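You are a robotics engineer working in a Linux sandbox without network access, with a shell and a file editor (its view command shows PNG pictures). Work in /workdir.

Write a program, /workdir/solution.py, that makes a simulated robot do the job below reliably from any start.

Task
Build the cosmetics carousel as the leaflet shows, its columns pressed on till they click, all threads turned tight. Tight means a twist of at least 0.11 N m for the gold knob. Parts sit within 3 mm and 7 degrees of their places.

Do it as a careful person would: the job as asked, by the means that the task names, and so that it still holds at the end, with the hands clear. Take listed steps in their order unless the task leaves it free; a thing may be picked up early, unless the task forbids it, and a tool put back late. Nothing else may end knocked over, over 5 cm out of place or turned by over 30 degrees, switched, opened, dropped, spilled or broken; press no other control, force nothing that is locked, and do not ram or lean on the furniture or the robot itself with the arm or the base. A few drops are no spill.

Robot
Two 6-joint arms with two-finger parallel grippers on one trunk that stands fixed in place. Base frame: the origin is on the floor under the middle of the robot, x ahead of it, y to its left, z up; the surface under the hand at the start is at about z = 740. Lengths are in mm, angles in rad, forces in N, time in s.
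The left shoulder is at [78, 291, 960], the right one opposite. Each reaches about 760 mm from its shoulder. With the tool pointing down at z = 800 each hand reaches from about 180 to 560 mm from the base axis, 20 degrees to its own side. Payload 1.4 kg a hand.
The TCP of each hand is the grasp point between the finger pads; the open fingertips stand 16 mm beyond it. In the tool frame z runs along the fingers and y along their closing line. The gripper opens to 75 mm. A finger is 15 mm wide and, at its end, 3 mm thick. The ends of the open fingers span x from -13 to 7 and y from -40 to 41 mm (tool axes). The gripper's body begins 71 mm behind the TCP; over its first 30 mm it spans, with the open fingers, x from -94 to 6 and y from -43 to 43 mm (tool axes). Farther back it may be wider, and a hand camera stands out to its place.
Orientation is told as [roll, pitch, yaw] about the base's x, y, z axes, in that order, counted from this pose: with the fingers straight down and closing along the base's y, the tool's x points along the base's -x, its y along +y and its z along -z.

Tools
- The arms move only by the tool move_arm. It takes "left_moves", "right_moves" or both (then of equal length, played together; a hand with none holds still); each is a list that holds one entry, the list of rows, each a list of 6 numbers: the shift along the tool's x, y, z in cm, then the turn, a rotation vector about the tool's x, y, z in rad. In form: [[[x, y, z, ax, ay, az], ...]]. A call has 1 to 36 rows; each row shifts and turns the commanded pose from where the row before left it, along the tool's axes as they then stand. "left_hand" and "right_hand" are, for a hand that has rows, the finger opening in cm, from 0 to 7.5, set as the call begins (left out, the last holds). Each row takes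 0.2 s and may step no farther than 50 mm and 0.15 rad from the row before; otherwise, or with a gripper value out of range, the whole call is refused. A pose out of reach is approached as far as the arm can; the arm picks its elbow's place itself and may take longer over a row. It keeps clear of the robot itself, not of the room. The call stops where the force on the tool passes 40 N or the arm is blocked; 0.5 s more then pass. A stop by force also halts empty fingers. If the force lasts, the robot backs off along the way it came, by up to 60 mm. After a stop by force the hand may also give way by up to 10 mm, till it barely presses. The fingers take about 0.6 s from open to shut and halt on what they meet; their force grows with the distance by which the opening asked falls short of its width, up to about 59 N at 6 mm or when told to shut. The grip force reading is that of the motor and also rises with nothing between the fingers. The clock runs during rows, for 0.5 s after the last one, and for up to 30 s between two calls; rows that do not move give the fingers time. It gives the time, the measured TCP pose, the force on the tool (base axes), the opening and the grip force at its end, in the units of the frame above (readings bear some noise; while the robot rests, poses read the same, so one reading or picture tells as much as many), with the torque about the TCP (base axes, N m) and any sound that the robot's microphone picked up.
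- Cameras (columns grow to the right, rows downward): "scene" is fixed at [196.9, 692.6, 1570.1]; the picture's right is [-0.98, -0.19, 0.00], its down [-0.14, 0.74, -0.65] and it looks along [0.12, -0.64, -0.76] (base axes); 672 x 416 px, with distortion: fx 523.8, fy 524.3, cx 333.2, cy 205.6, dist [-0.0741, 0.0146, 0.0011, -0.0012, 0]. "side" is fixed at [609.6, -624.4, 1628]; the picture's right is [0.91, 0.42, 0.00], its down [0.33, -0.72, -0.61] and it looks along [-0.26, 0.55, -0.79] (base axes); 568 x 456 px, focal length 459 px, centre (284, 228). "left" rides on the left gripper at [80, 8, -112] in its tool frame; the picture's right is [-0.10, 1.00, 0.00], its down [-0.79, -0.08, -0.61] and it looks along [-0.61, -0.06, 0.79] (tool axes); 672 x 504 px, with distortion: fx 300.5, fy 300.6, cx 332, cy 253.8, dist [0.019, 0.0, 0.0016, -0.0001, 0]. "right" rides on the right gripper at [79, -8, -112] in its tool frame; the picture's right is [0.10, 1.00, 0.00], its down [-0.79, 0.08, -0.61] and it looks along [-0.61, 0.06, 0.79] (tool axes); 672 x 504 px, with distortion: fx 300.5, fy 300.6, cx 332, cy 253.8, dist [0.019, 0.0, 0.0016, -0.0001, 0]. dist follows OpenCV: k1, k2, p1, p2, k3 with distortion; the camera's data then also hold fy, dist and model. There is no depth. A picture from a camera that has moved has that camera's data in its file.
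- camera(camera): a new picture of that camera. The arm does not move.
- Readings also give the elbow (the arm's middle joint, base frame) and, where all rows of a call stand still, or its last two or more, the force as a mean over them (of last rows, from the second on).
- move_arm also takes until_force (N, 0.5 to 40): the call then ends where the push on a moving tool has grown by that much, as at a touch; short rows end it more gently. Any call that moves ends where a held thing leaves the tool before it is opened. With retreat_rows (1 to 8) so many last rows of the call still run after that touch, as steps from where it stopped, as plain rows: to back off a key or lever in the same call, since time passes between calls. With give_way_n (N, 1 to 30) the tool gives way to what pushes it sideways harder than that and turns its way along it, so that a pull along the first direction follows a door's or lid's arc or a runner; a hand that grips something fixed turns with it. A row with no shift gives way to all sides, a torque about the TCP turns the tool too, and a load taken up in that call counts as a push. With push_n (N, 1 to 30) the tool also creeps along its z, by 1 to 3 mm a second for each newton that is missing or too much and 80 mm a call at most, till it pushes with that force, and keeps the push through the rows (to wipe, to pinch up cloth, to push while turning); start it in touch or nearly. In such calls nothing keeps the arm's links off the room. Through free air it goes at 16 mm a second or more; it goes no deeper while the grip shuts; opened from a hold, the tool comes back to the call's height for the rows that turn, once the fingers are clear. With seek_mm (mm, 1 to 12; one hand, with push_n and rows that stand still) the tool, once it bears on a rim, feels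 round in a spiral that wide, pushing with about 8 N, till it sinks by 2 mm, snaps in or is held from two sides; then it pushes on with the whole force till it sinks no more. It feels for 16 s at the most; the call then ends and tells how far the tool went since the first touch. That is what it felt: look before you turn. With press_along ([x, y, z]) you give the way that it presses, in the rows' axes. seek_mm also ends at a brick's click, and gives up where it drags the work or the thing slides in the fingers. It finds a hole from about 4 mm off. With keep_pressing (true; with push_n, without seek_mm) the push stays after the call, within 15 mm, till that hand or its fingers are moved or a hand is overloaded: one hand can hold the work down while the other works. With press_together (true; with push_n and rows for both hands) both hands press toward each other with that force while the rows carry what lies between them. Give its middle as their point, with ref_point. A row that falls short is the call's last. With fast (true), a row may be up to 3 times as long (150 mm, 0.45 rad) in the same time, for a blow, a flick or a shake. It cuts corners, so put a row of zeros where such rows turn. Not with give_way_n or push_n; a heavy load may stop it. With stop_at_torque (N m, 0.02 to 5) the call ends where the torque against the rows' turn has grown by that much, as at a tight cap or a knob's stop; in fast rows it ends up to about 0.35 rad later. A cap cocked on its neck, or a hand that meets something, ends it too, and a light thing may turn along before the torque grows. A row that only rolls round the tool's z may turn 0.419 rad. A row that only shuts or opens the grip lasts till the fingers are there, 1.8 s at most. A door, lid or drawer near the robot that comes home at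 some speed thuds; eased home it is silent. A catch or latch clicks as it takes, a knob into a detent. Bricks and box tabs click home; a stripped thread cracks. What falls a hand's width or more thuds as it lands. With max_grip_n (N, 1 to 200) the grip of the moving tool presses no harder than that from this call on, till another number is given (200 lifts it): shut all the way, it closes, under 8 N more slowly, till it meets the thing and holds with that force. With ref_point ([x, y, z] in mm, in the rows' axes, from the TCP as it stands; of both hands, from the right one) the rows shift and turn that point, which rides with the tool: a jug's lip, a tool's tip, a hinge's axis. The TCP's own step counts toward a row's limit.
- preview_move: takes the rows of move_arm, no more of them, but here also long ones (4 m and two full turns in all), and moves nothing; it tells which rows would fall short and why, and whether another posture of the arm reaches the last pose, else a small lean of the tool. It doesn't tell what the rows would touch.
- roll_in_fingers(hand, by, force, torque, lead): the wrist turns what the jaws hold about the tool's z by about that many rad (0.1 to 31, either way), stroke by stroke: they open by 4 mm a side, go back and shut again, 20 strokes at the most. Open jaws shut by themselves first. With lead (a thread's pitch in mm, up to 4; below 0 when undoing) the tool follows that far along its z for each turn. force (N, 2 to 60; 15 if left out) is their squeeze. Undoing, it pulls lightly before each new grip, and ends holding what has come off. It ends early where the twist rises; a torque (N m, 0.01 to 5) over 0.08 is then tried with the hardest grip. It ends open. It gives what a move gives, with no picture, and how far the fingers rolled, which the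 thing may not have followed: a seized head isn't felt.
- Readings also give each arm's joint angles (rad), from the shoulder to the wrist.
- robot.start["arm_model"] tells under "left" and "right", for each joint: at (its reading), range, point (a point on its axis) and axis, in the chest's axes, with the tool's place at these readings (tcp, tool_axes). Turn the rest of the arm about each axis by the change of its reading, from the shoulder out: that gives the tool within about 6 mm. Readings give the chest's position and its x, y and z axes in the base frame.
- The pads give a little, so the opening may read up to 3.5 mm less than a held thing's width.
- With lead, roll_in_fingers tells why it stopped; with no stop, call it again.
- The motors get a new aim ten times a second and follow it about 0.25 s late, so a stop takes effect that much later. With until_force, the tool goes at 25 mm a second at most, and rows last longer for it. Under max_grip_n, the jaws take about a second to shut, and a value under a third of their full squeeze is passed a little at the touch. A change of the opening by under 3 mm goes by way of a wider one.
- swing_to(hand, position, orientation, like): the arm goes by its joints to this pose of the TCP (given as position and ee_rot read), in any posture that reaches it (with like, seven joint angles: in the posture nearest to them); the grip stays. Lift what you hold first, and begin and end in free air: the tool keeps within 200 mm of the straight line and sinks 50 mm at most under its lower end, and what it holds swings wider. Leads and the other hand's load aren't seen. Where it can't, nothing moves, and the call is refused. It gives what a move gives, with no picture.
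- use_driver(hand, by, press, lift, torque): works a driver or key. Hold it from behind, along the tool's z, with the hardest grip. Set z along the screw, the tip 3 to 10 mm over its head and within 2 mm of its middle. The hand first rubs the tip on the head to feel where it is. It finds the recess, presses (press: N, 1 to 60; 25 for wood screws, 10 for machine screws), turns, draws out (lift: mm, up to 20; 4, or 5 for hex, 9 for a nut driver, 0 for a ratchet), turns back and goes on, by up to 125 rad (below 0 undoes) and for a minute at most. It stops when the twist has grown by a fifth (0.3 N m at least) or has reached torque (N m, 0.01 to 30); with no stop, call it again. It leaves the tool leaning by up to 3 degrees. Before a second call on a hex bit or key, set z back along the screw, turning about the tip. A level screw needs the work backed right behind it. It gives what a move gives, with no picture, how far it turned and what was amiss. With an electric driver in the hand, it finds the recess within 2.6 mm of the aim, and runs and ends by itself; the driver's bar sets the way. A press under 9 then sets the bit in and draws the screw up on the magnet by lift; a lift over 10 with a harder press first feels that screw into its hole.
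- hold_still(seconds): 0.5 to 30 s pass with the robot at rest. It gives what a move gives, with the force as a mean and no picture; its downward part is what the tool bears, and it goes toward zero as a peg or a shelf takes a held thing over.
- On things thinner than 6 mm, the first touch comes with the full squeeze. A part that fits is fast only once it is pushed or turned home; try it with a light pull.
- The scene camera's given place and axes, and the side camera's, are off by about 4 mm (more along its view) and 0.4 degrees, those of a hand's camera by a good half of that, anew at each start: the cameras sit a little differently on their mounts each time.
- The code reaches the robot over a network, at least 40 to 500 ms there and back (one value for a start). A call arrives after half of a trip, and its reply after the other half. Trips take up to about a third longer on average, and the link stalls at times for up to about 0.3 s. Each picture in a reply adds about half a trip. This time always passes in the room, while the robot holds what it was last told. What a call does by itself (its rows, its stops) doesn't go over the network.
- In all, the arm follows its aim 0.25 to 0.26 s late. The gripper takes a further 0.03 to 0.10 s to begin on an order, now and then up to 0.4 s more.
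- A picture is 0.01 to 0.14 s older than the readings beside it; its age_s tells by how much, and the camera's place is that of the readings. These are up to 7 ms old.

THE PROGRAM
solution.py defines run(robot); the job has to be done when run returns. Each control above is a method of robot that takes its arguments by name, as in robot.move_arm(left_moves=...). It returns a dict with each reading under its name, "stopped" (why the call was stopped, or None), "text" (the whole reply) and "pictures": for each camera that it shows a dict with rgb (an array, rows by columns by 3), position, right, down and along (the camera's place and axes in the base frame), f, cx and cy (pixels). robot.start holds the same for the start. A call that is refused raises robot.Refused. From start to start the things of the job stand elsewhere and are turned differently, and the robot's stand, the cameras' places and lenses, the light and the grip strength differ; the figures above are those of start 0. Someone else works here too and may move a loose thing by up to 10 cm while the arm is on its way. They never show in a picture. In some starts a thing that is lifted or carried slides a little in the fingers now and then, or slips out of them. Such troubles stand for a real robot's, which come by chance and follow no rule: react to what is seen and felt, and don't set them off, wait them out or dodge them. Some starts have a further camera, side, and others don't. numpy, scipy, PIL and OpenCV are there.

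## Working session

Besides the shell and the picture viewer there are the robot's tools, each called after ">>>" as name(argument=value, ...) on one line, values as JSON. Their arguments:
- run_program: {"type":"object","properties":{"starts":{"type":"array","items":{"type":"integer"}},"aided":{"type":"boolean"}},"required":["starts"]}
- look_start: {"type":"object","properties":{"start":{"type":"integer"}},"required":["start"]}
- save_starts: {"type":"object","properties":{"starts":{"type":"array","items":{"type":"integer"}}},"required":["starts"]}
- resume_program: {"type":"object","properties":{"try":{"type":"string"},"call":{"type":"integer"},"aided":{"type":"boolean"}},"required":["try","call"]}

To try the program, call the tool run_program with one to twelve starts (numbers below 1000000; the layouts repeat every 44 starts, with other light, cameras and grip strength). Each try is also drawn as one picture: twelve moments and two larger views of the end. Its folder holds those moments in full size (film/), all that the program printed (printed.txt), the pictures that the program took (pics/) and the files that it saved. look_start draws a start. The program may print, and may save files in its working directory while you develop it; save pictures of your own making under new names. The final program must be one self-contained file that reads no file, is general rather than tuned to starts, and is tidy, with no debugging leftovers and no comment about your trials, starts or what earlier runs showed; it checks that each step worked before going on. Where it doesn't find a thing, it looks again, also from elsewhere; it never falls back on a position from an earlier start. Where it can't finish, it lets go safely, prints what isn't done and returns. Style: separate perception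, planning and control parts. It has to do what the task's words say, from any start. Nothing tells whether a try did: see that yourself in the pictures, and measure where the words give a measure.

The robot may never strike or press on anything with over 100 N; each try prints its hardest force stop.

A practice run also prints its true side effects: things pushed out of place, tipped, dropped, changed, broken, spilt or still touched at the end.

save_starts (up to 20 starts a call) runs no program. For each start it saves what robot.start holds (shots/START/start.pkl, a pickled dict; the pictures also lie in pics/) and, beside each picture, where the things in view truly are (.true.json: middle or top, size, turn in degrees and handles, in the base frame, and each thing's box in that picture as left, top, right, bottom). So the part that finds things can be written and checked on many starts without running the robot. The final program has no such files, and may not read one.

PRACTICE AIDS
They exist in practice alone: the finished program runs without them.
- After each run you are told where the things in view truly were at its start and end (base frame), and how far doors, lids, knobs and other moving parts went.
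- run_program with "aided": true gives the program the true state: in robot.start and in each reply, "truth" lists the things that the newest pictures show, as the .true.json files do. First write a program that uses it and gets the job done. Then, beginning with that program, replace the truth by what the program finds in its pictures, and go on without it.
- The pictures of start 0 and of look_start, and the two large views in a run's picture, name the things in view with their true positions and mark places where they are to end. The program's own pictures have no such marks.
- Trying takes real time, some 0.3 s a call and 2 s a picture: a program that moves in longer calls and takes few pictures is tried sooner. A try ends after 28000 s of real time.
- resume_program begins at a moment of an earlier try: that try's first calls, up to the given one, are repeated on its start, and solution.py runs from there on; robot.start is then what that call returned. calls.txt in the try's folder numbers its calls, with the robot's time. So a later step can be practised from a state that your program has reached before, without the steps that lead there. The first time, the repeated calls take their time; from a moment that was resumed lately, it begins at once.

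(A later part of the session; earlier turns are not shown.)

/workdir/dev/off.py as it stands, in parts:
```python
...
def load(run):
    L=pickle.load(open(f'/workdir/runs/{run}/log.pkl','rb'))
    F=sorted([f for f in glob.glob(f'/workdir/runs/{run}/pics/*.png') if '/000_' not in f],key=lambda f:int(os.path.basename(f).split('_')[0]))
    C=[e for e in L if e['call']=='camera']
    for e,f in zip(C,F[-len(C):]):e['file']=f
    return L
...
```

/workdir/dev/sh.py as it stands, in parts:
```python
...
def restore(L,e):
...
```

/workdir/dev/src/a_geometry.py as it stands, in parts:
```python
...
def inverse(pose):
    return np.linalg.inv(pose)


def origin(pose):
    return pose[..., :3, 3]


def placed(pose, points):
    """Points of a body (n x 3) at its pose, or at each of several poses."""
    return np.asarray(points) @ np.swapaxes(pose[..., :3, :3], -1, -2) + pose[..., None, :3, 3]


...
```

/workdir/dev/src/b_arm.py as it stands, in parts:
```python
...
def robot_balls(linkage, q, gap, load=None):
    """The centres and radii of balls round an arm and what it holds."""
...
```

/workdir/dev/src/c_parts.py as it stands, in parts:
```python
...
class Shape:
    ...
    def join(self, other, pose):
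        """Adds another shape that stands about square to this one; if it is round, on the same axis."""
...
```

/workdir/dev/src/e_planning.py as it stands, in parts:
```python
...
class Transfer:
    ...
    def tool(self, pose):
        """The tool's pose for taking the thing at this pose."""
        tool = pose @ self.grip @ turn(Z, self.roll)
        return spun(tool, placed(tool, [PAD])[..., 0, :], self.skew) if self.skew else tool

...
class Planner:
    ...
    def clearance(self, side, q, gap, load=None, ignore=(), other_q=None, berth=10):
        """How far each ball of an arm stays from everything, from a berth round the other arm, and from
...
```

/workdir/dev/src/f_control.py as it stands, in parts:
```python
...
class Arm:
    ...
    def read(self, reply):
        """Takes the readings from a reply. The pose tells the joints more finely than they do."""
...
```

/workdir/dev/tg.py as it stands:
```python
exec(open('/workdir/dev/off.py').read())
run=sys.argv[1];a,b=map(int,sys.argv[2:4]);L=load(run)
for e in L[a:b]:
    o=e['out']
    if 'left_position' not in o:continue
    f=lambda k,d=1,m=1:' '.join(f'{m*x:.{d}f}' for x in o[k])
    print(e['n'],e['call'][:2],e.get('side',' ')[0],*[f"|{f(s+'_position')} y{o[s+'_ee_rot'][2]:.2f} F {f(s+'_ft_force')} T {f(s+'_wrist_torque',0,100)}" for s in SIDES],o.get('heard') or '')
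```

```bash
cd /workdir; cat > dev/pl2.py <<'E'
exec(open('/workdir/dev/sh.py').read().split("if __name__")[0])
for run in sys.argv[1:]:
    L=load(run)
    S=[e for e in L if 'state' in e and e['state']['things'][19][2] is not None]
    for e in S[-1:]:
        T=e['state']['things'];o=[]
        for i in (1,16,2,17,14,18,3,19):
            p,h,b,seat,seen,m=T[i]
            if b is None: continue
            place=T[b][0]@seat;w=origin(p-place);o.append('%d:%4.1f,%4.1f,%4.1f'%(i,*w))
        print(run[9:],' '.join(o),'|',' '.join('%.1f'%(T[i][0][2,3]-T[0][0][2,3]) for i in (1,16,2,17,14,18,3,19)))
E
python dev/pl2.py $(cd runs; ls -d 018_* 021_*); sed -n 100,134p dev/src/c_parts.py
```

```text
13211 1: 0.3,-0.0, 0.7 16:-1.1, 1.0, 1.6 2: 1.3,-0.5, 0.7 17:-0.6,-0.2, 0.6 14:-0.2,-1.0, 1.5 18: 0.3, 0.5, 0.7 3: 0.6, 0.4, 1.7 19: 0.0,-0.7, 0.2 | 24.7 45.3 111.0 186.8 167.2 130.7 223.5 243.6
13215 1:-0.1,-1.0, 0.3 16: 0.1, 0.6, 1.7 2:-0.1, 0.2, 0.6 17:-1.1,-1.9, 2.2 14: 0.1, 1.5, 0.4 18:-0.1,-0.5,-0.2 3:-0.2,-0.1, 2.1 19:-0.1,-0.3, 0.0 | 24.3 45.0 110.6 131.8 167.1 185.9 223.1 243.2
13222 1:-0.8, 0.3, 0.2 16: 1.2, 4.4, 1.1 2: 1.1,-3.4, 1.5 17: 1.5, 0.0, 0.7 14:-1.5,-0.0, 1.7 18: 4.1,-0.1, 0.2 3:-2.5, 0.0, 1.7 19: 0.5, 0.1, 0.1 | 24.2 44.3 110.8 130.5 167.1 186.4 223.0 243.2
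13226 1:-0.1, 0.7,-0.4 16:-0.3,-0.3, 0.2 2: 0.4, 0.3, 2.1 17:-0.4,-0.9, 1.5 14: 0.5, 0.7, 1.0 18:-0.3, 0.8, 0.1 3:-0.2,-0.4, 1.9 19: 0.1,-0.4,-0.3 | 23.6 42.8 109.9 130.4 166.4 185.6 222.4 241.9
13227 1: 0.8, 0.2,-0.2 16: 0.7,-1.2, 2.1 2: 0.8, 5.7, 1.2 17: 0.2, 1.5, 1.5 14: 0.4,-0.7, 0.4 18:-0.0, 0.8, 1.3 3: 1.1,-1.2, 1.7 19:-1.1,11.4,-12.3 | 23.8 44.9 111.1 131.5 166.7 186.9 223.4 238.2
13228 1:-0.5,-0.6, 0.3 16: 0.6, 0.0,-0.1 2:-0.4, 0.2, 2.0 17:-0.1, 0.1, 0.3 14:-0.8, 1.0, 0.8 18: 0.8,-0.6, 1.8 3:-0.1,-0.1, 1.3 19: 0.5,-0.3,-0.4 | 24.3 43.3 110.3 186.2 167.0 131.2 222.6 242.2
13229 1: 0.5,-0.8, 0.2 16: 0.6, 3.1, 1.7 2:-0.6,-2.2, 1.0 17:-0.7,-1.3, 0.1 14:-0.4,-2.3, 1.8 18: 0.2, 1.6, 0.8 3: 0.8, 1.3, 1.6 19: 1.1,-0.2,-0.1 | 24.2 44.9 110.9 186.6 167.5 130.7 223.2 243.0
13234 1:-0.3,-1.9, 0.1 16: 0.3, 2.5, 1.3 2:-0.2,-0.5, 1.0 17:-0.2,-0.3, 1.6 14: 0.1, 0.4, 0.7 18:-0.1,-1.2, 1.1 3: 0.1, 0.9, 0.8 19: 0.2,-0.2, 0.0 | 24.1 44.4 110.4 131.0 166.7 186.8 222.6 242.5
13241 1: 0.3,-0.6,-0.1 16:-0.4, 2.5, 1.4 2:-0.0,-2.0, 1.3 17:-0.8, 0.8, 0.7 14: 0.5,-0.7, 1.3 18:-0.0,-0.6,-0.2 3: 0.4, 0.2, 2.2 19: 0.7, 0.2,-0.0 | 23.9 44.3 110.6 130.3 166.6 185.3 222.5 242.3
17625 1:-0.6,-0.4, 0.8 16: 1.0,-1.0, 0.6 2:-0.7, 0.7, 1.5 17: 0.7,-0.6, 0.9 14: 0.6,-0.2, 1.0 18: 0.1,-0.2, 0.1 3: 0.6,-0.2, 1.5 19:-0.1,-0.0,-0.5 | 24.8 44.4 110.9 130.8 166.8 186.0 222.5 245.6
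17629 1: 0.6,-0.2, 0.7 16:-0.2, 0.1,-0.4 2: 0.1,-0.3, 2.2 17:-0.4,-0.2, 1.2 14: 0.3,-0.6, 1.4 18: 0.1, 0.1, 1.7 3: 0.4,-0.2, 0.2 19: 0.8, 0.1,-0.4 | 24.7 43.3 110.5 187.8 167.6 131.2 223.0 242.8
17630 1:-0.3,-0.2, 0.8 16:-0.2,-0.5,-0.4 2:-0.5,-0.5, 2.3 17: 0.0, 0.8, 1.5 14: 0.5,-1.7, 1.3 18:-1.1, 1.6, 1.5 3: 0.9,-1.6, 0.3 19:-0.2,-0.5,-0.4 | 24.8 43.4 110.7 131.3 167.6 188.0 223.4 243.8
17631 1: 0.5,-0.1, 0.4 16:-0.3, 0.3,-0.4 2: 0.1, 0.1, 2.3 17: 0.1, 0.2, 1.7 14:-0.1,-0.4, 1.3 18:-0.2,-0.0, 1.0 3: 0.4,-0.8, 0.6 19: 0.1,-0.1, 0.0 | 24.4 43.0 110.3 131.0 167.2 187.2 222.8 242.8
17635 1: 0.1, 0.4, 0.4 16: 0.0,-0.0,-0.8 2:-0.6, 0.0, 2.6 17:-0.3, 0.3, 1.7 14:-0.2,-0.4, 1.2 18: 0.2, 0.1, 1.7 3:-0.1,-0.8,-0.1 19:-0.0,-0.1,-0.0 | 24.4 42.6 110.2 187.8 167.1 130.9 222.7 242.6
17636 1: 0.6, 0.0, 0.5 16:-0.2,-0.1,-0.4 2:-0.1, 0.5, 2.2 17:-1.2, 1.9, 1.2 14: 1.5,-1.5, 1.5 18: 0.3,-0.3, 1.6 3: 1.2,-1.9, 0.5 19:-0.1,-0.3,-0.2 | 24.5 43.2 110.3 187.6 167.4 130.9 223.2 243.2
17638 1: 0.7,-0.4, 0.2 16:-0.2, 0.9, 0.2 2:-0.7, 0.6, 2.1 17: 0.5, 0.0, 1.4 14:-0.9, 0.2, 1.7 18: 0.9,-0.7, 0.2 3:-0.3, 0.6, 1.3 19:-0.6, 0.3, 0.2 | 24.2 43.4 110.5 131.0 167.7 186.9 223.2 243.3
17639 1: 0.2,-0.4, 0.7 16:-0.1, 0.3,-0.5 2:-0.3, 0.1, 2.3 17:-1.2, 0.6, 1.2 14:-0.0,-0.1, 1.1 18: 0.3,-0.4, 1.9 3: 0.6,-0.6, 0.6 19: 0.7,-0.2,-0.4 | 24.7 43.1 110.5 187.6 167.4 131.3 223.2 242.6
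17640 1:-0.0, 0.2, 0.6 16:-0.0,-0.3,-0.3 2:-0.1,-0.2, 2.3 17:-0.0, 0.1, 1.2 14:-0.1,-0.1, 1.5 18:-0.9,-0.6, 0.2 3: 0.1,-0.6, 3.3 19: 0.2, 0.0,-0.1 | 24.6 43.3 110.6 130.8 167.4 186.6 224.9 244.7
17641 1: 0.1, 0.0, 0.4 16: 0.1, 0.1,-0.5 2:-0.3,-0.0, 2.6 17: 0.3,-0.3, 1.5 14:-0.5, 0.2, 1.4 18:-0.2,-0.0, 0.8 3: 0.4,-1.2, 0.6 19: 0.4, 0.2,-0.4 | 24.4 42.8 110.4 130.9 167.3 187.1 222.7 242.2
17642 1: 0.2,-0.4, 0.6 16:-0.2, 0.1,-0.5 2: 0.1,-0.5, 2.4 17: 0.1, 0.2, 1.4 14: 0.5,-0.2, 1.2 18:-0.2,-0.1, 1.0 3:-0.0, 0.0, 0.9 19: 0.1,-0.6, 0.1 | 24.6 43.2 110.5 130.9 167.2 187.2 223.1 243.2
        ray = eye - points
        ray[np.abs(ray) < 1e-9] = 1e-9
        hidden = np.zeros(len(points), bool)
        for centre, half in self.boxes:
            a, b = (centre - half + skin - points) / ray, (centre + half - skin - points) / ray
            hidden |= (np.maximum(np.minimum(a, b).max(axis=1), 0)
                       < np.minimum(np.maximum(a, b).min(axis=1), 1))
        nearest = -np.sum(points[:, :2] * ray[:, :2], axis=1) / np.sum(ray[:, :2] ** 2, axis=1)
        for inner, outer, low, high in self.tubes:
            a, b = (low + skin - points[:, 2]) / ray[:, 2], (high - skin - points[:, 2]) / ray[:, 2]
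            enter, leave = np.maximum(np.minimum(a, b), 0), np.minimum(np.maximum(a, b), 1)
            first, last, least = (norm(points[:, :2] + t[:, None] * ray[:, :2])
                                  for t in (enter, leave, np.clip(nearest, enter, leave)))
            hidden |= (enter < leave) & (least < outer - skin) & (np.maximum(first, last) > inner + skin)
        return hidden


def foot_shape():
    shape = Shape("grey").turned([(0, 0), (71.85, 0), (71.85, 10.1), (70.15, 11.8), (0, 11.8)], 64)
    shape.turned([(7.9, 16), (7.9, 34.2), (6.1, 36), (0, 36)], 20, weight=0.5)
    return shape.tube(0, 70.2, 0, 11.8).tube(0, 30, 11.8, 16).tube(0, 6.9, 16, 35).done()


def ring_shape():
    shape = Shape("black").turned([(9.3, 0), (29, 0), (29, 7.5), (28.5, 8), (9.3, 8)], 48)
    shape.turned([(29, 8), (9.4, 8), (9.4, 0)], 20, weight=0.4)
    return shape.tube(9.8, 28.5, 0, 8).done()


def add_peg(shape, low):
    shape.turned([(7, low), (7, low + 12), (5, low + 14), (0, low + 14)], 4,
                 weight=0.3 if shape.colour == "white" else 0.7)
    return shape.box(6.6, 6.6, low, low + 12.6)
```

```bash
cd /workdir; python dev/sh.py big 021_start17640 418 438 443 raw 418 438 443
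```

```text
(no output)
```

View /workdir/dev/m.png

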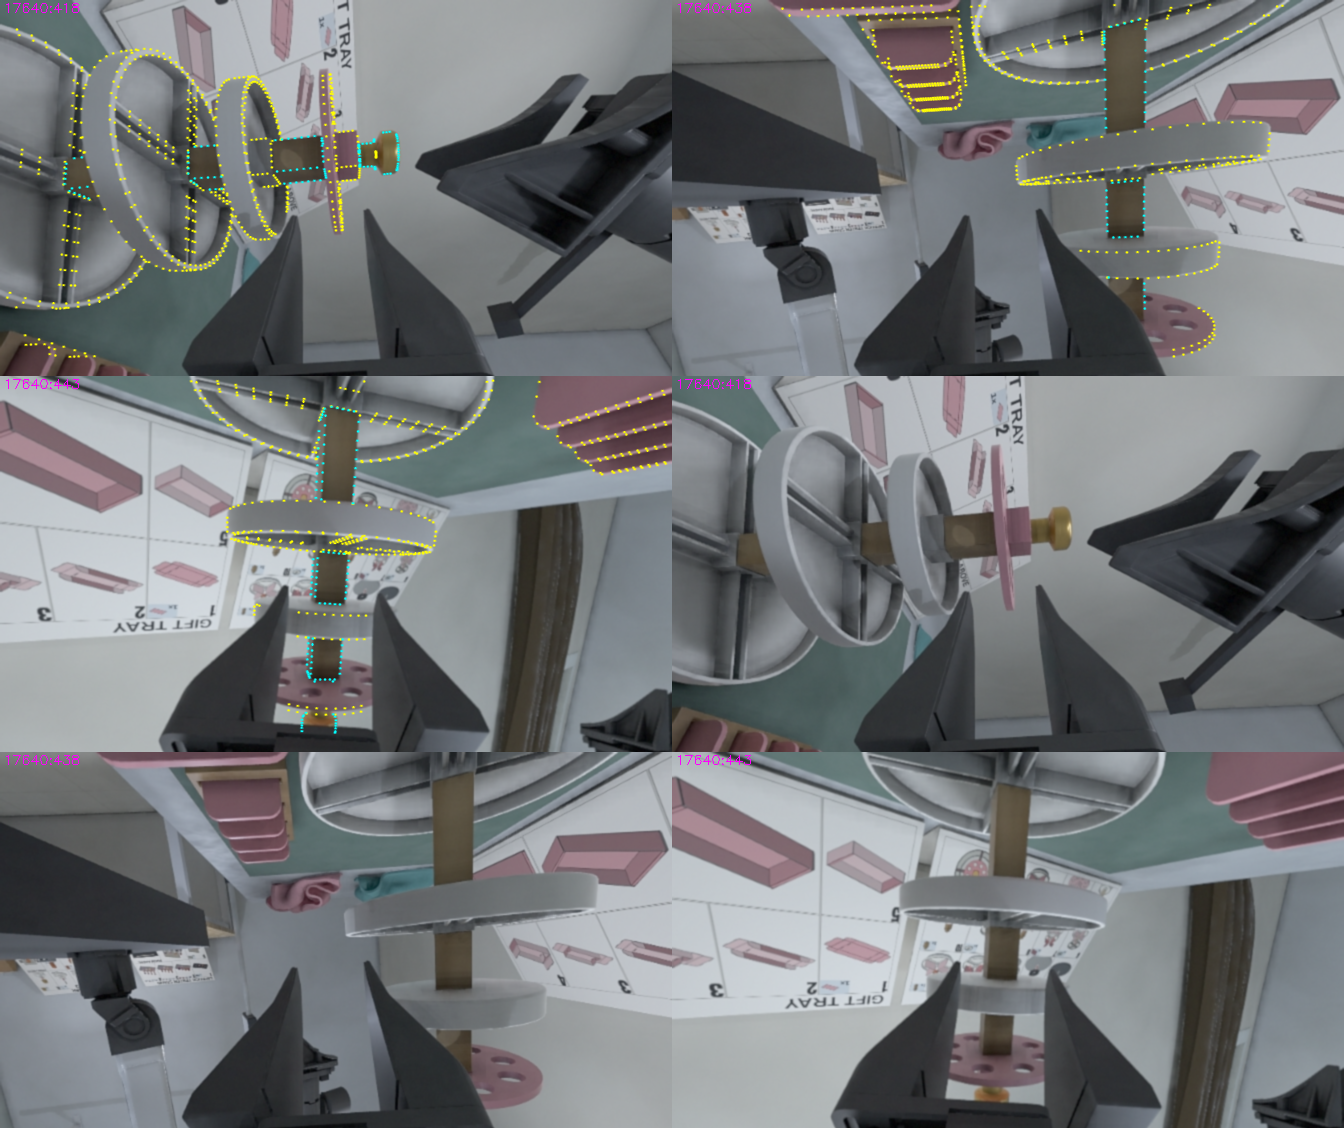

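```bash
cd /workdir; grep -B14 -A22 "TROUBLE the large tray" runs/021_start17625/trace.txt; echo ======; grep -B8 -A12 "TROUBLE the fingers" runs/021_start17640/trace.txt; echo =====; grep -E "TRANSFER|short|SEARCH|TROUBLE|SPIN|SLIDE|ACROSS|REPLY" runs/021_start17639/trace.txt | sed -n 14,52p; echo ====;  grep -E "TRANSFER|short|SEARCH|TROUBLE|SPIN|SLIDE|ACROSS|REPLY|low" runs/021_start17641/trace.txt | sed -n 26,56p
```

```text
43 135s   low 2.2 1.3
44 138s   short -0.0 [-0.9 -1.4  1.2]
44 138s   short -0.0 [-0.9 -1.4  1.2]
45 140s   press 4 [-0.2 -0.9  2.9]
47 143s   grip (74.2,) 74.4
49 146s   look r f0:67/92
49 146s OK [-0.67 -0.47  0.07  0.14 -0.3   0.06]
49 146s CHECKPOINT gr15
51 158s TRANSFER lt1 [441. 217. 748.] l 14 tilt 15   
54 164s   look l f0:91/28
55 168s   turns [-1.8 -8.5  3.5 -2.7]
57 170s   grip (0, 200) 13.1
59 173s SLIDE False
59 173s   look l f0:98/25 lt1*!:30/83
59 173s TROUBLE the large tray has slipped
60 181s   REPLY {} stopped (left hand): the held thing left the tool; the commanded pose is now the measured one
62 185s   look l f0!:92/17
65 192s   look l f0:76/100
65 192s TRANSFER lt1 [442. 217. 748.] l 14 tilt 15   
68 201s   look l f0!:0/0
69 205s   turns [ 2.9  2.5 -5.1 -8.4]
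71 208s   grip (0, 200) 13.0
73 211s   look l f0!:0/0 lt1*:89/76
76 219s   look l f0:84/43 lt1*:85/75
79 226s   look l f0!:0/0 lt1*:84/76
79 226s   turns [16.1 -5.  -6.4  0.4]
82 231s   turns [16.4 -1.7 -2.5 -0. ]
84 237s   low 1.8 -1.6
85 240s   short 0.6 [-0.7  0.6 -0.1]
85 240s   short 0.6 [-0.7  0.6 -0.1]
86 242s   press 8 [ 2.2 -2.   6.9]
88 245s   grip (31.0,) 31.0
90 248s   look l f0!:0/0
90 248s OK [-0.4   0.07  0.65  0.    0.08 -0.06]
90 248s CHECKPOINT lt1
92 255s TRANSFER td5 [220.  24. 752.] r 4 tilt 0   
95 262s   look r lt1:85/45
======
123 272s   grip (31.1,) 31.1
125 274s   look r lc16!:0/0
125 274s OK [-0.31 -0.05  1.04  0.32 -0.66 -0.05]
125 274s CHECKPOINT mt2
125 274s TRANSFER sc17 [384.  61. 748.] r 22 tilt 23   
128 281s   look r mt2!:69/15
130 285s   grip (56.7,) 56.8
132 288s   look r mt2!:64/19
132 288s TROUBLE the fingers did not close on the short column
134 296s TRANSFER sc17 [383.  62. 749.] l 22 tilt 29   
137 301s   look l mt2!:59/4
138 304s   turns [  4.4 -28.9  -0.1  -2.5]
144 311s   grip (0, 200) 21.3
146 314s   look l mt2!:68/2 sc17*:88/55
149 322s   look l mt2:66/81 sc17*:96/53
149 322s   turns [29.   0.3 -9.3  0.3]
150 324s   turns [28.8  0.5 -4.5 -0.3]
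151 324s   look l mt2:66/79 sc17*:97/49
151 324s   turns [28.4  0.8 -2.1  0.9]
151 324s   turns [28.4  0.8 -2.1  0.9]
152 328s   low 0.3
=====
135 275s TRANSFER sc17 [ 712. -136.  750.] r 49 tilt 46   via
151 315s TRANSFER sc18 [ 705. -301.  750.] r 22 tilt 47   via
168 365s TRANSFER sc18 [354. 113. 759.] l 22 tilt 30   
186 400s   short 12.0 [ 0.  -1.3  2.1]
186 400s   short 12.0 [ 0.  -1.3  2.1]
190 410s ACROSS True [-1.07  0.05  0.93 -0.02 -2.32  0.02]
206 426s   short 1.8 [ 0.2 -0.6  0.8]
206 426s   short 1.8 [ 0.2 -0.6  0.8]
207 428s   REPLY {'heard': 'snap'} None
214 440s TRANSFER st14 [404. 233. 748.] l 14 tilt 53   
255 515s   short 2.1 [-1.1  1.  -0.4]
255 515s   short 2.1 [-1.1  1.  -0.4]
262 530s TRANSFER sc17 [ 526. -383.  758.] r 22 tilt 38   
283 573s   short 11.4 [-0.3 -0.4  2.4]
283 573s   short 11.4 [-0.3 -0.4  2.4]
287 582s ACROSS True [-1.2   0.03  0.87 -0.08 -2.48 -0.  ]
297 594s   short 2.2 [0.9 0.9 1.7]
297 594s   short 2.2 [0.9 0.9 1.7]
298 596s   REPLY {'heard': 'snap'} None
305 606s TRANSFER bp3 [ 374. -410.  749.] r 24 tilt 38   
327 650s   short 1.2 [0.6 1.  1.2]
327 650s   short 1.2 [0.6 1.  1.2]
340 673s SEARCH gk19 (array([530.,  26., 764.]), np.float64(1.6))
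340 673s TRANSFER gk19 [530.  26. 764.] l 27 tilt 27   via
343 704s TROUBLE the gold knob is not where it was
349 714s SEARCH gk19 (array([546.,  26., 748.]), np.float64(0.0))
351 722s TRANSFER gk19 [546.  26. 748.] r 27 tilt 34   
374 761s   short 0.6 [-0.2  1.5  0.7]
374 761s   short 0.6 [-0.2  1.5  0.7]
381 773s TRANSFER bp3 [ 520. -105.  970.] l 4.4 tilt 90   
388 788s TRANSFER gk19 [ 520. -105.  998.] r 27 tilt 45   
554 1183s TRANSFER gk19 [ 519. -106.  990.] r 27 tilt 39   
====
164 360s   short 2.0 [ 0.9 -1.5  1.4]
169 366s TRANSFER sc18 [717.  80. 741.] l 14 tilt 61 skew0.35  
187 411s   low 2.8 2.6
188 414s   short 14.1 [-0.1  0.2  1.5]
188 414s   short 14.1 [-0.1  0.2  1.5]
192 422s ACROSS True [-0.33 -0.18  1.44  0.08 -0.59 -0.14]
208 438s   low 0.9
211 441s   short 11.0 [ 1.  -0.8  1.2]
211 441s   short 11.0 [ 1.  -0.8  1.2]
215 447s ACROSS True [ 0.26 -0.03 -0.24  0.03  0.21 -0.03]
222 458s   low 3.7 3.1
223 460s   REPLY {'heard': 'snap'} None
225 460s   short 1.4 [-1.   0.   0.9]
225 460s   short 1.4 [-1.   0.   0.9]
233 474s TRANSFER bp3 [ 447. -359.  748.] r 24 tilt 45   
256 520s   low -0.6
257 522s   short 1.4 [-1.8 -1.2 -1.3]
257 522s   short 1.4 [-1.8 -1.2 -1.3]
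262 529s TRANSFER gk19 [712. -49. 739.] r 27 tilt 52   
279 565s   low 3.5 2.5
283 571s   short 3.9 [-1.4 -0.2 -0.6]
283 571s   short 3.9 [-1.4 -0.2 -0.6]
287 580s ACROSS True [-0.62  0.01  1.47 -0.02 -1.12  0.02]
295 591s   low 1.0
300 595s   short -0.1 [-0.9 -0.1 -1. ]
300 595s   short -0.1 [-0.9 -0.1 -1. ]
308 609s TRANSFER bp3 [518. -28. 970.] l 4.4 tilt 90   
317 626s TRANSFER gk19 [519. -29. 999.] r 27 tilt 45   
490 1051s   REPLY {} stopped in row 7 (right hand): the held thing left the tool; the commanded pose is now the measured one
491 1052s TROUBLE the right arm stopped: stopped in row 7 (right hand): the held thing left the tool; the commanded pose is now the measured one
501 1068s TRANSFER bp3 [517. -28. 971.] l 4.4 tilt 90   
```

```bash
cd /workdir; python dev/tg.py 021_start17625 54 65; python dev/tg.py 021_start17640 126 145; python dev/sh.py 021_start17625 54 59 62 021_start17640 128 132 137 021_start17638 589 593 598
```

```text
55 mo l |437.7 223.5 787.5 y-0.37 F -1.8 1.3 -1.1 T -3 -1 1 |279.5 -420.4 1031.8 y-0.50 F -1.5 0.0 -0.7 T -1 -3 0 
56 mo l |438.5 224.0 787.8 y-0.37 F 0.7 -0.4 -0.8 T 1 1 -2 |279.6 -420.4 1031.8 y-0.50 F -0.5 1.0 -0.8 T -4 2 -3 
57 mo   |438.8 223.2 787.6 y-0.37 F -1.6 -0.2 -0.1 T 3 3 -4 |279.6 -420.4 1031.8 y-0.50 F -1.2 0.2 0.1 T -2 0 0 
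58 mo l |440.5 223.1 824.2 y-0.37 F -0.1 -0.4 -0.4 T 3 -3 5 |279.6 -420.4 1031.8 y-0.50 F -0.3 0.8 -0.5 T -1 -3 0 
60 sw   |440.5 223.1 824.2 y-0.37 F 0.7 0.4 -0.8 T 0 1 0 |279.7 -420.4 1032.0 y-0.50 F 0.7 0.4 -0.2 T -1 -1 2 
61 mo l |400.8 193.0 936.2 y0.49 F 0.7 -0.4 0.4 T -2 2 -2 |279.7 -420.4 1032.0 y-0.50 F 0.4 0.0 -0.3 T -2 0 -1 
63 sw   |400.7 193.0 936.1 y0.49 F -0.3 0.4 0.1 T 0 4 2 |279.7 -420.4 1032.0 y-0.50 F -0.6 -0.2 0.0 T 1 -3 -3 
64 mo l |414.4 256.3 937.4 y-0.91 F 2.2 -0.3 0.9 T 3 2 2 |279.7 -420.4 1032.0 y-0.50 F -0.6 -1.1 -0.3 T 3 -1 -1 
126 sw   |279.6 419.9 1030.7 y0.49 F -0.1 -0.2 0.1 T -2 1 -1 |406.5 -47.4 949.9 y0.35 F -0.1 0.6 0.6 T 0 -1 -1 
127 mo r |279.6 419.9 1030.7 y0.49 F 0.4 0.2 -0.4 T -2 -2 3 |356.6 88.3 836.8 y-0.47 F -0.8 0.2 -0.1 T 3 -1 -3 
129 mo r |279.6 419.9 1030.7 y0.49 F -1.1 1.4 0.9 T 1 -2 -1 |371.7 86.0 804.4 y-0.48 F -1.6 1.0 3.3 T -18 -8 -5 
130 mo   |279.6 419.9 1030.7 y0.49 F 0.8 0.3 0.1 T 1 -4 -1 |372.2 92.8 805.9 y-0.48 F -2.3 2.3 2.8 T -39 -17 -4 
131 mo r |279.6 419.9 1030.7 y0.49 F -0.8 0.0 -0.1 T -1 1 2 |355.2 98.3 845.4 y-0.48 F -0.5 -1.0 -0.8 T 6 1 -2 
133 sw   |279.6 419.9 1030.7 y0.49 F 0.3 1.2 0.2 T -2 2 0 |355.5 98.2 845.2 y-0.48 F -0.5 0.4 0.4 T -1 0 -4 
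134 mo r |279.6 419.9 1030.7 y0.49 F -0.5 -0.1 0.0 T 0 -1 -6 |277.5 -419.1 1029.2 y-0.50 F 1.4 0.3 0.3 T 1 2 0 
135 sw   |279.6 419.9 1030.7 y0.49 F 0.3 0.6 -0.4 T 0 0 0 |277.6 -419.0 1029.2 y-0.50 F -0.2 -0.1 -0.6 T -4 3 -4 
136 mo l |361.1 85.7 819.6 y-0.41 F -0.6 1.2 -0.2 T -2 -5 2 |277.6 -419.0 1029.2 y-0.50 F -0.1 0.0 0.3 T -2 -2 1 
138 mo l |378.1 77.8 779.8 y-0.42 F -2.8 2.6 1.5 T -25 -21 -2 |277.6 -419.0 1029.2 y-0.50 F 0.5 0.2 -0.3 T -2 1 -5 
139 mo l |379.0 77.6 780.0 y-0.42 F -1.9 1.1 1.4 T -21 -7 -3 |277.6 -419.0 1029.2 y-0.50 F -0.4 0.6 0.6 T -1 4 1 
140 mo l |380.9 76.9 780.4 y-0.42 F 0.4 1.0 1.8 T -19 -13 -1 |277.6 -419.0 1029.2 y-0.50 F 1.2 -0.3 -0.8 T -2 0 -3 
141 mo l |381.4 77.4 779.9 y-0.42 F -1.6 0.8 1.7 T -26 -10 0 |277.6 -419.0 1029.2 y-0.50 F -0.2 0.4 -0.2 T 0 -1 -1 
142 mo l |381.2 76.9 779.9 y-0.42 F -0.1 1.1 1.3 T -30 -11 -2 |277.6 -419.0 1029.2 y-0.50 F 0.7 0.3 0.6 T 0 3 -4 
143 mo l |381.4 76.9 780.0 y-0.41 F -0.7 1.4 0.5 T -28 -13 -3 |277.6 -419.0 1029.2 y-0.50 F 0.1 0.3 0.6 T -3 5 -5 
144 mo   |381.4 76.5 780.0 y-0.41 F 0.5 -0.1 -0.2 T 2 5 -1 |277.6 -419.0 1029.3 y-0.50 F -0.2 -0.3 0.0 T 0 4 -1 
```

View /workdir/dev/m.png

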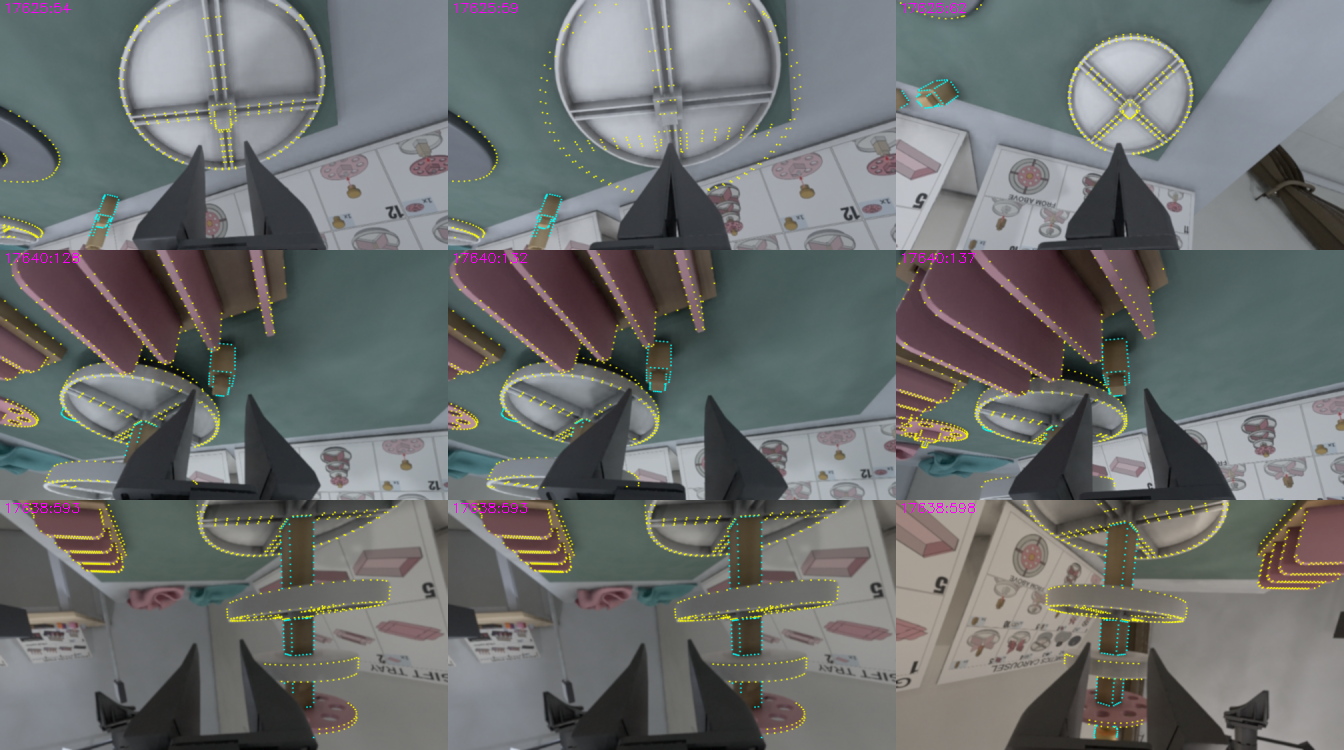

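```bash
cd /workdir; cat > dev/k40.py <<'E'
exec(open('/workdir/dev/sh.py').read().split("if __name__")[0])
run='021_start17640';L=load(run)
for n,ms,side in((128,(129,130),'right'),(137,(138,141,143,144),'left')):
    e=[e for e in L if 'state' in e and e['n']>=n][0];job=restore(L,e);sc=job.scene;pl=job.planner;k=sc.things[17]
    for m in ms:
        o=L[m]['out'];a=sc.arms[side];a.read(o);q=a.q;gap=a.gap
        r=pl.clearance(side,q,gap,None,[k]);c,rad=robot_balls(sc.linkages[side],q,gap);T=sc.linkages[side].tool(q)
        print(m,gap,[(r[i].round(1),placed(inverse(T),c[[i]])[0].round()) for i in np.argsort(r[:len(c)])[:3]])
        mt=sc.things[2]
        for z in(0,15):
            p=placed(inverse(T)@mt.pose,np.c_[70*np.cos(np.arange(0,6.28,.15)),70*np.sin(np.arange(0,6.28,.15)),np.full(42,z)])
            p=p[np.abs(p[:,1])<60];print('   rim',z,p.round().astype(int).tolist())
E
python dev/k40.py; ls runs/021_start17640/film | head -20
```

```text
129 38.7 [(np.float64(9.3), array([-54., -31., -60.])), (np.float64(16.7), array([-79., -28., -86.])), (np.float64(17.0), array([-11., -22.,   7.]))]
   rim 0 [[-160, -39, -3], [-153, -32, -6], [-144, -26, -10], [-135, -22, -13], [-126, -20, -17], [-116, -19, -21], [-107, -19, -25], [-97, -21, -29], [-88, -25, -33], [-80, -30, -36], [-72, -36, -39], [-65, -44, -42], [-60, -52, -45], [-171, -54, 1], [-166, -45, -1]]
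   rim 15 [[-166, -38, -17], [-158, -32, -20], [-150, -26, -23], [-141, -22, -27], [-132, -19, -31], [-122, -18, -35], [-112, -19, -39], [-103, -21, -43], [-94, -25, -47], [-85, -30, -50], [-78, -36, -53], [-71, -44, -56], [-65, -52, -59], [-177, -54, -13], [-172, -45, -15]]
130 56.8 [(np.float64(8.4), array([-54., -40., -60.])), (np.float64(17.2), array([-11., -31.,   7.])), (np.float64(18.2), array([-87., -36., -78.]))]
   rim 0 [[-162, -45, -2], [-155, -38, -5], [-146, -32, -8], [-137, -28, -12], [-128, -25, -16], [-118, -24, -20], [-109, -25, -24], [-99, -27, -28], [-90, -30, -31], [-82, -35, -35], [-74, -42, -39], [-67, -49, -42], [-62, -58, -44], [-168, -52, 0]]
   rim 15 [[-168, -44, -16], [-160, -37, -19], [-152, -32, -22], [-143, -28, -26], [-134, -25, -29], [-124, -24, -33], [-114, -24, -37], [-105, -26, -41], [-96, -30, -45], [-87, -35, -49], [-80, -41, -52], [-73, -49, -56], [-67, -57, -58], [-179, -60, -12], [-174, -51, -14]]
138 39.1 [(np.float64(14.0), array([ -2., -28., -38.])), (np.float64(15.4), array([-87., -36., -78.])), (np.float64(16.4), array([  2., -24., -16.]))]
   rim 0 [[-167, -34, 7], [-160, -28, 4], [-152, -22, -1], [-143, -18, -5], [-134, -16, -10], [-125, -15, -15], [-116, -16, -20], [-107, -18, -25], [-98, -22, -30], [-90, -27, -34], [-83, -33, -38], [-76, -41, -41], [-71, -50, -44], [-67, -59, -46], [-182, -59, 15], [-178, -50, 13], [-172, -41, 10]]
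   rim 15 [[-174, -34, -6], [-167, -28, -10], [-159, -22, -14], [-150, -18, -19], [-141, -16, -23], [-132, -15, -28], [-123, -16, -33], [-114, -18, -38], [-105, -22, -43], [-97, -27, -47], [-90, -33, -51], [-83, -41, -55], [-78, -50, -57], [-74, -59, -60], [-189, -59, 2], [-185, -50, 0], [-179, -41, -3]]
141 39.1 [(np.float64(15.4), array([-11., -23.,   7.])), (np.float64(15.9), array([-54., -32., -60.])), (np.float64(15.9), array([ -2., -28., -38.]))]
   rim 0 [[-164, -36, 8], [-157, -29, 4], [-149, -24, 0], [-140, -20, -5], [-131, -17, -10], [-122, -17, -15], [-113, -17, -20], [-104, -19, -25], [-95, -23, -29], [-87, -28, -34], [-80, -35, -38], [-74, -42, -41], [-69, -51, -44], [-174, -51, 14], [-169, -43, 11]]
   rim 15 [[-171, -36, -5], [-164, -29, -9], [-156, -24, -13], [-147, -20, -18], [-138, -17, -23], [-129, -16, -28], [-120, -17, -33], [-111, -19, -38], [-103, -23, -43], [-95, -28, -47], [-87, -35, -51], [-81, -42, -55], [-76, -51, -58], [-182, -51, 1], [-176, -43, -2]]
143 39.1 [(np.float64(14.9), array([-11., -23.,   7.])), (np.float64(15.5), array([-54., -32., -60.])), (np.float64(15.6), array([-17., -23.,  -2.]))]
   rim 0 [[-163, -35, 8], [-156, -29, 5], [-148, -23, 0], [-140, -20, -5], [-131, -17, -9], [-122, -16, -15], [-113, -17, -20], [-104, -19, -25], [-95, -23, -29], [-87, -28, -34], [-80, -34, -38], [-74, -42, -41], [-68, -51, -44], [-174, -51, 14], [-169, -42, 11]]
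   rim 15 [[-171, -35, -5], [-164, -29, -9], [-156, -23, -13], [-147, -19, -18], [-138, -17, -23], [-129, -16, -28], [-120, -17, -33], [-111, -19, -38], [-102, -23, -43], [-94, -28, -47], [-87, -34, -51], [-81, -42, -55], [-76, -51, -58], [-72, -60, -60], [-181, -51, 1], [-176, -42, -2]]
144 21.3 [(np.float64(16.0), array([-87., -36., -78.])), (np.float64(17.5), array([-79., -28., -86.])), (np.float64(20.1), array([-11., -14.,   7.]))]
   rim 0 [[-163, -35, 8], [-156, -28, 5], [-148, -23, 0], [-140, -19, -5], [-131, -17, -10], [-122, -16, -15], [-113, -16, -20], [-104, -19, -25], [-95, -22, -29], [-87, -28, -34], [-80, -34, -38], [-74, -42, -41], [-68, -50, -44], [-64, -60, -47], [-174, -51, 14], [-169, -42, 11]]
   rim 15 [[-171, -35, -5], [-163, -28, -9], [-156, -23, -13], [-147, -19, -18], [-138, -17, -23], [-129, -16, -28], [-120, -16, -33], [-111, -19, -38], [-102, -22, -43], [-94, -28, -47], [-87, -34, -51], [-81, -42, -55], [-76, -50, -58], [-72, -60, -60], [-181, -51, 1], [-176, -42, -2]]
00_0s.png
01_32s.png
02_99s.png
03_127s.png
04_161s.png
05_226s.png
06_284s.png
07_409s.png
08_506s.png
09_638s.png
10_889s.png
11_980s.png
```

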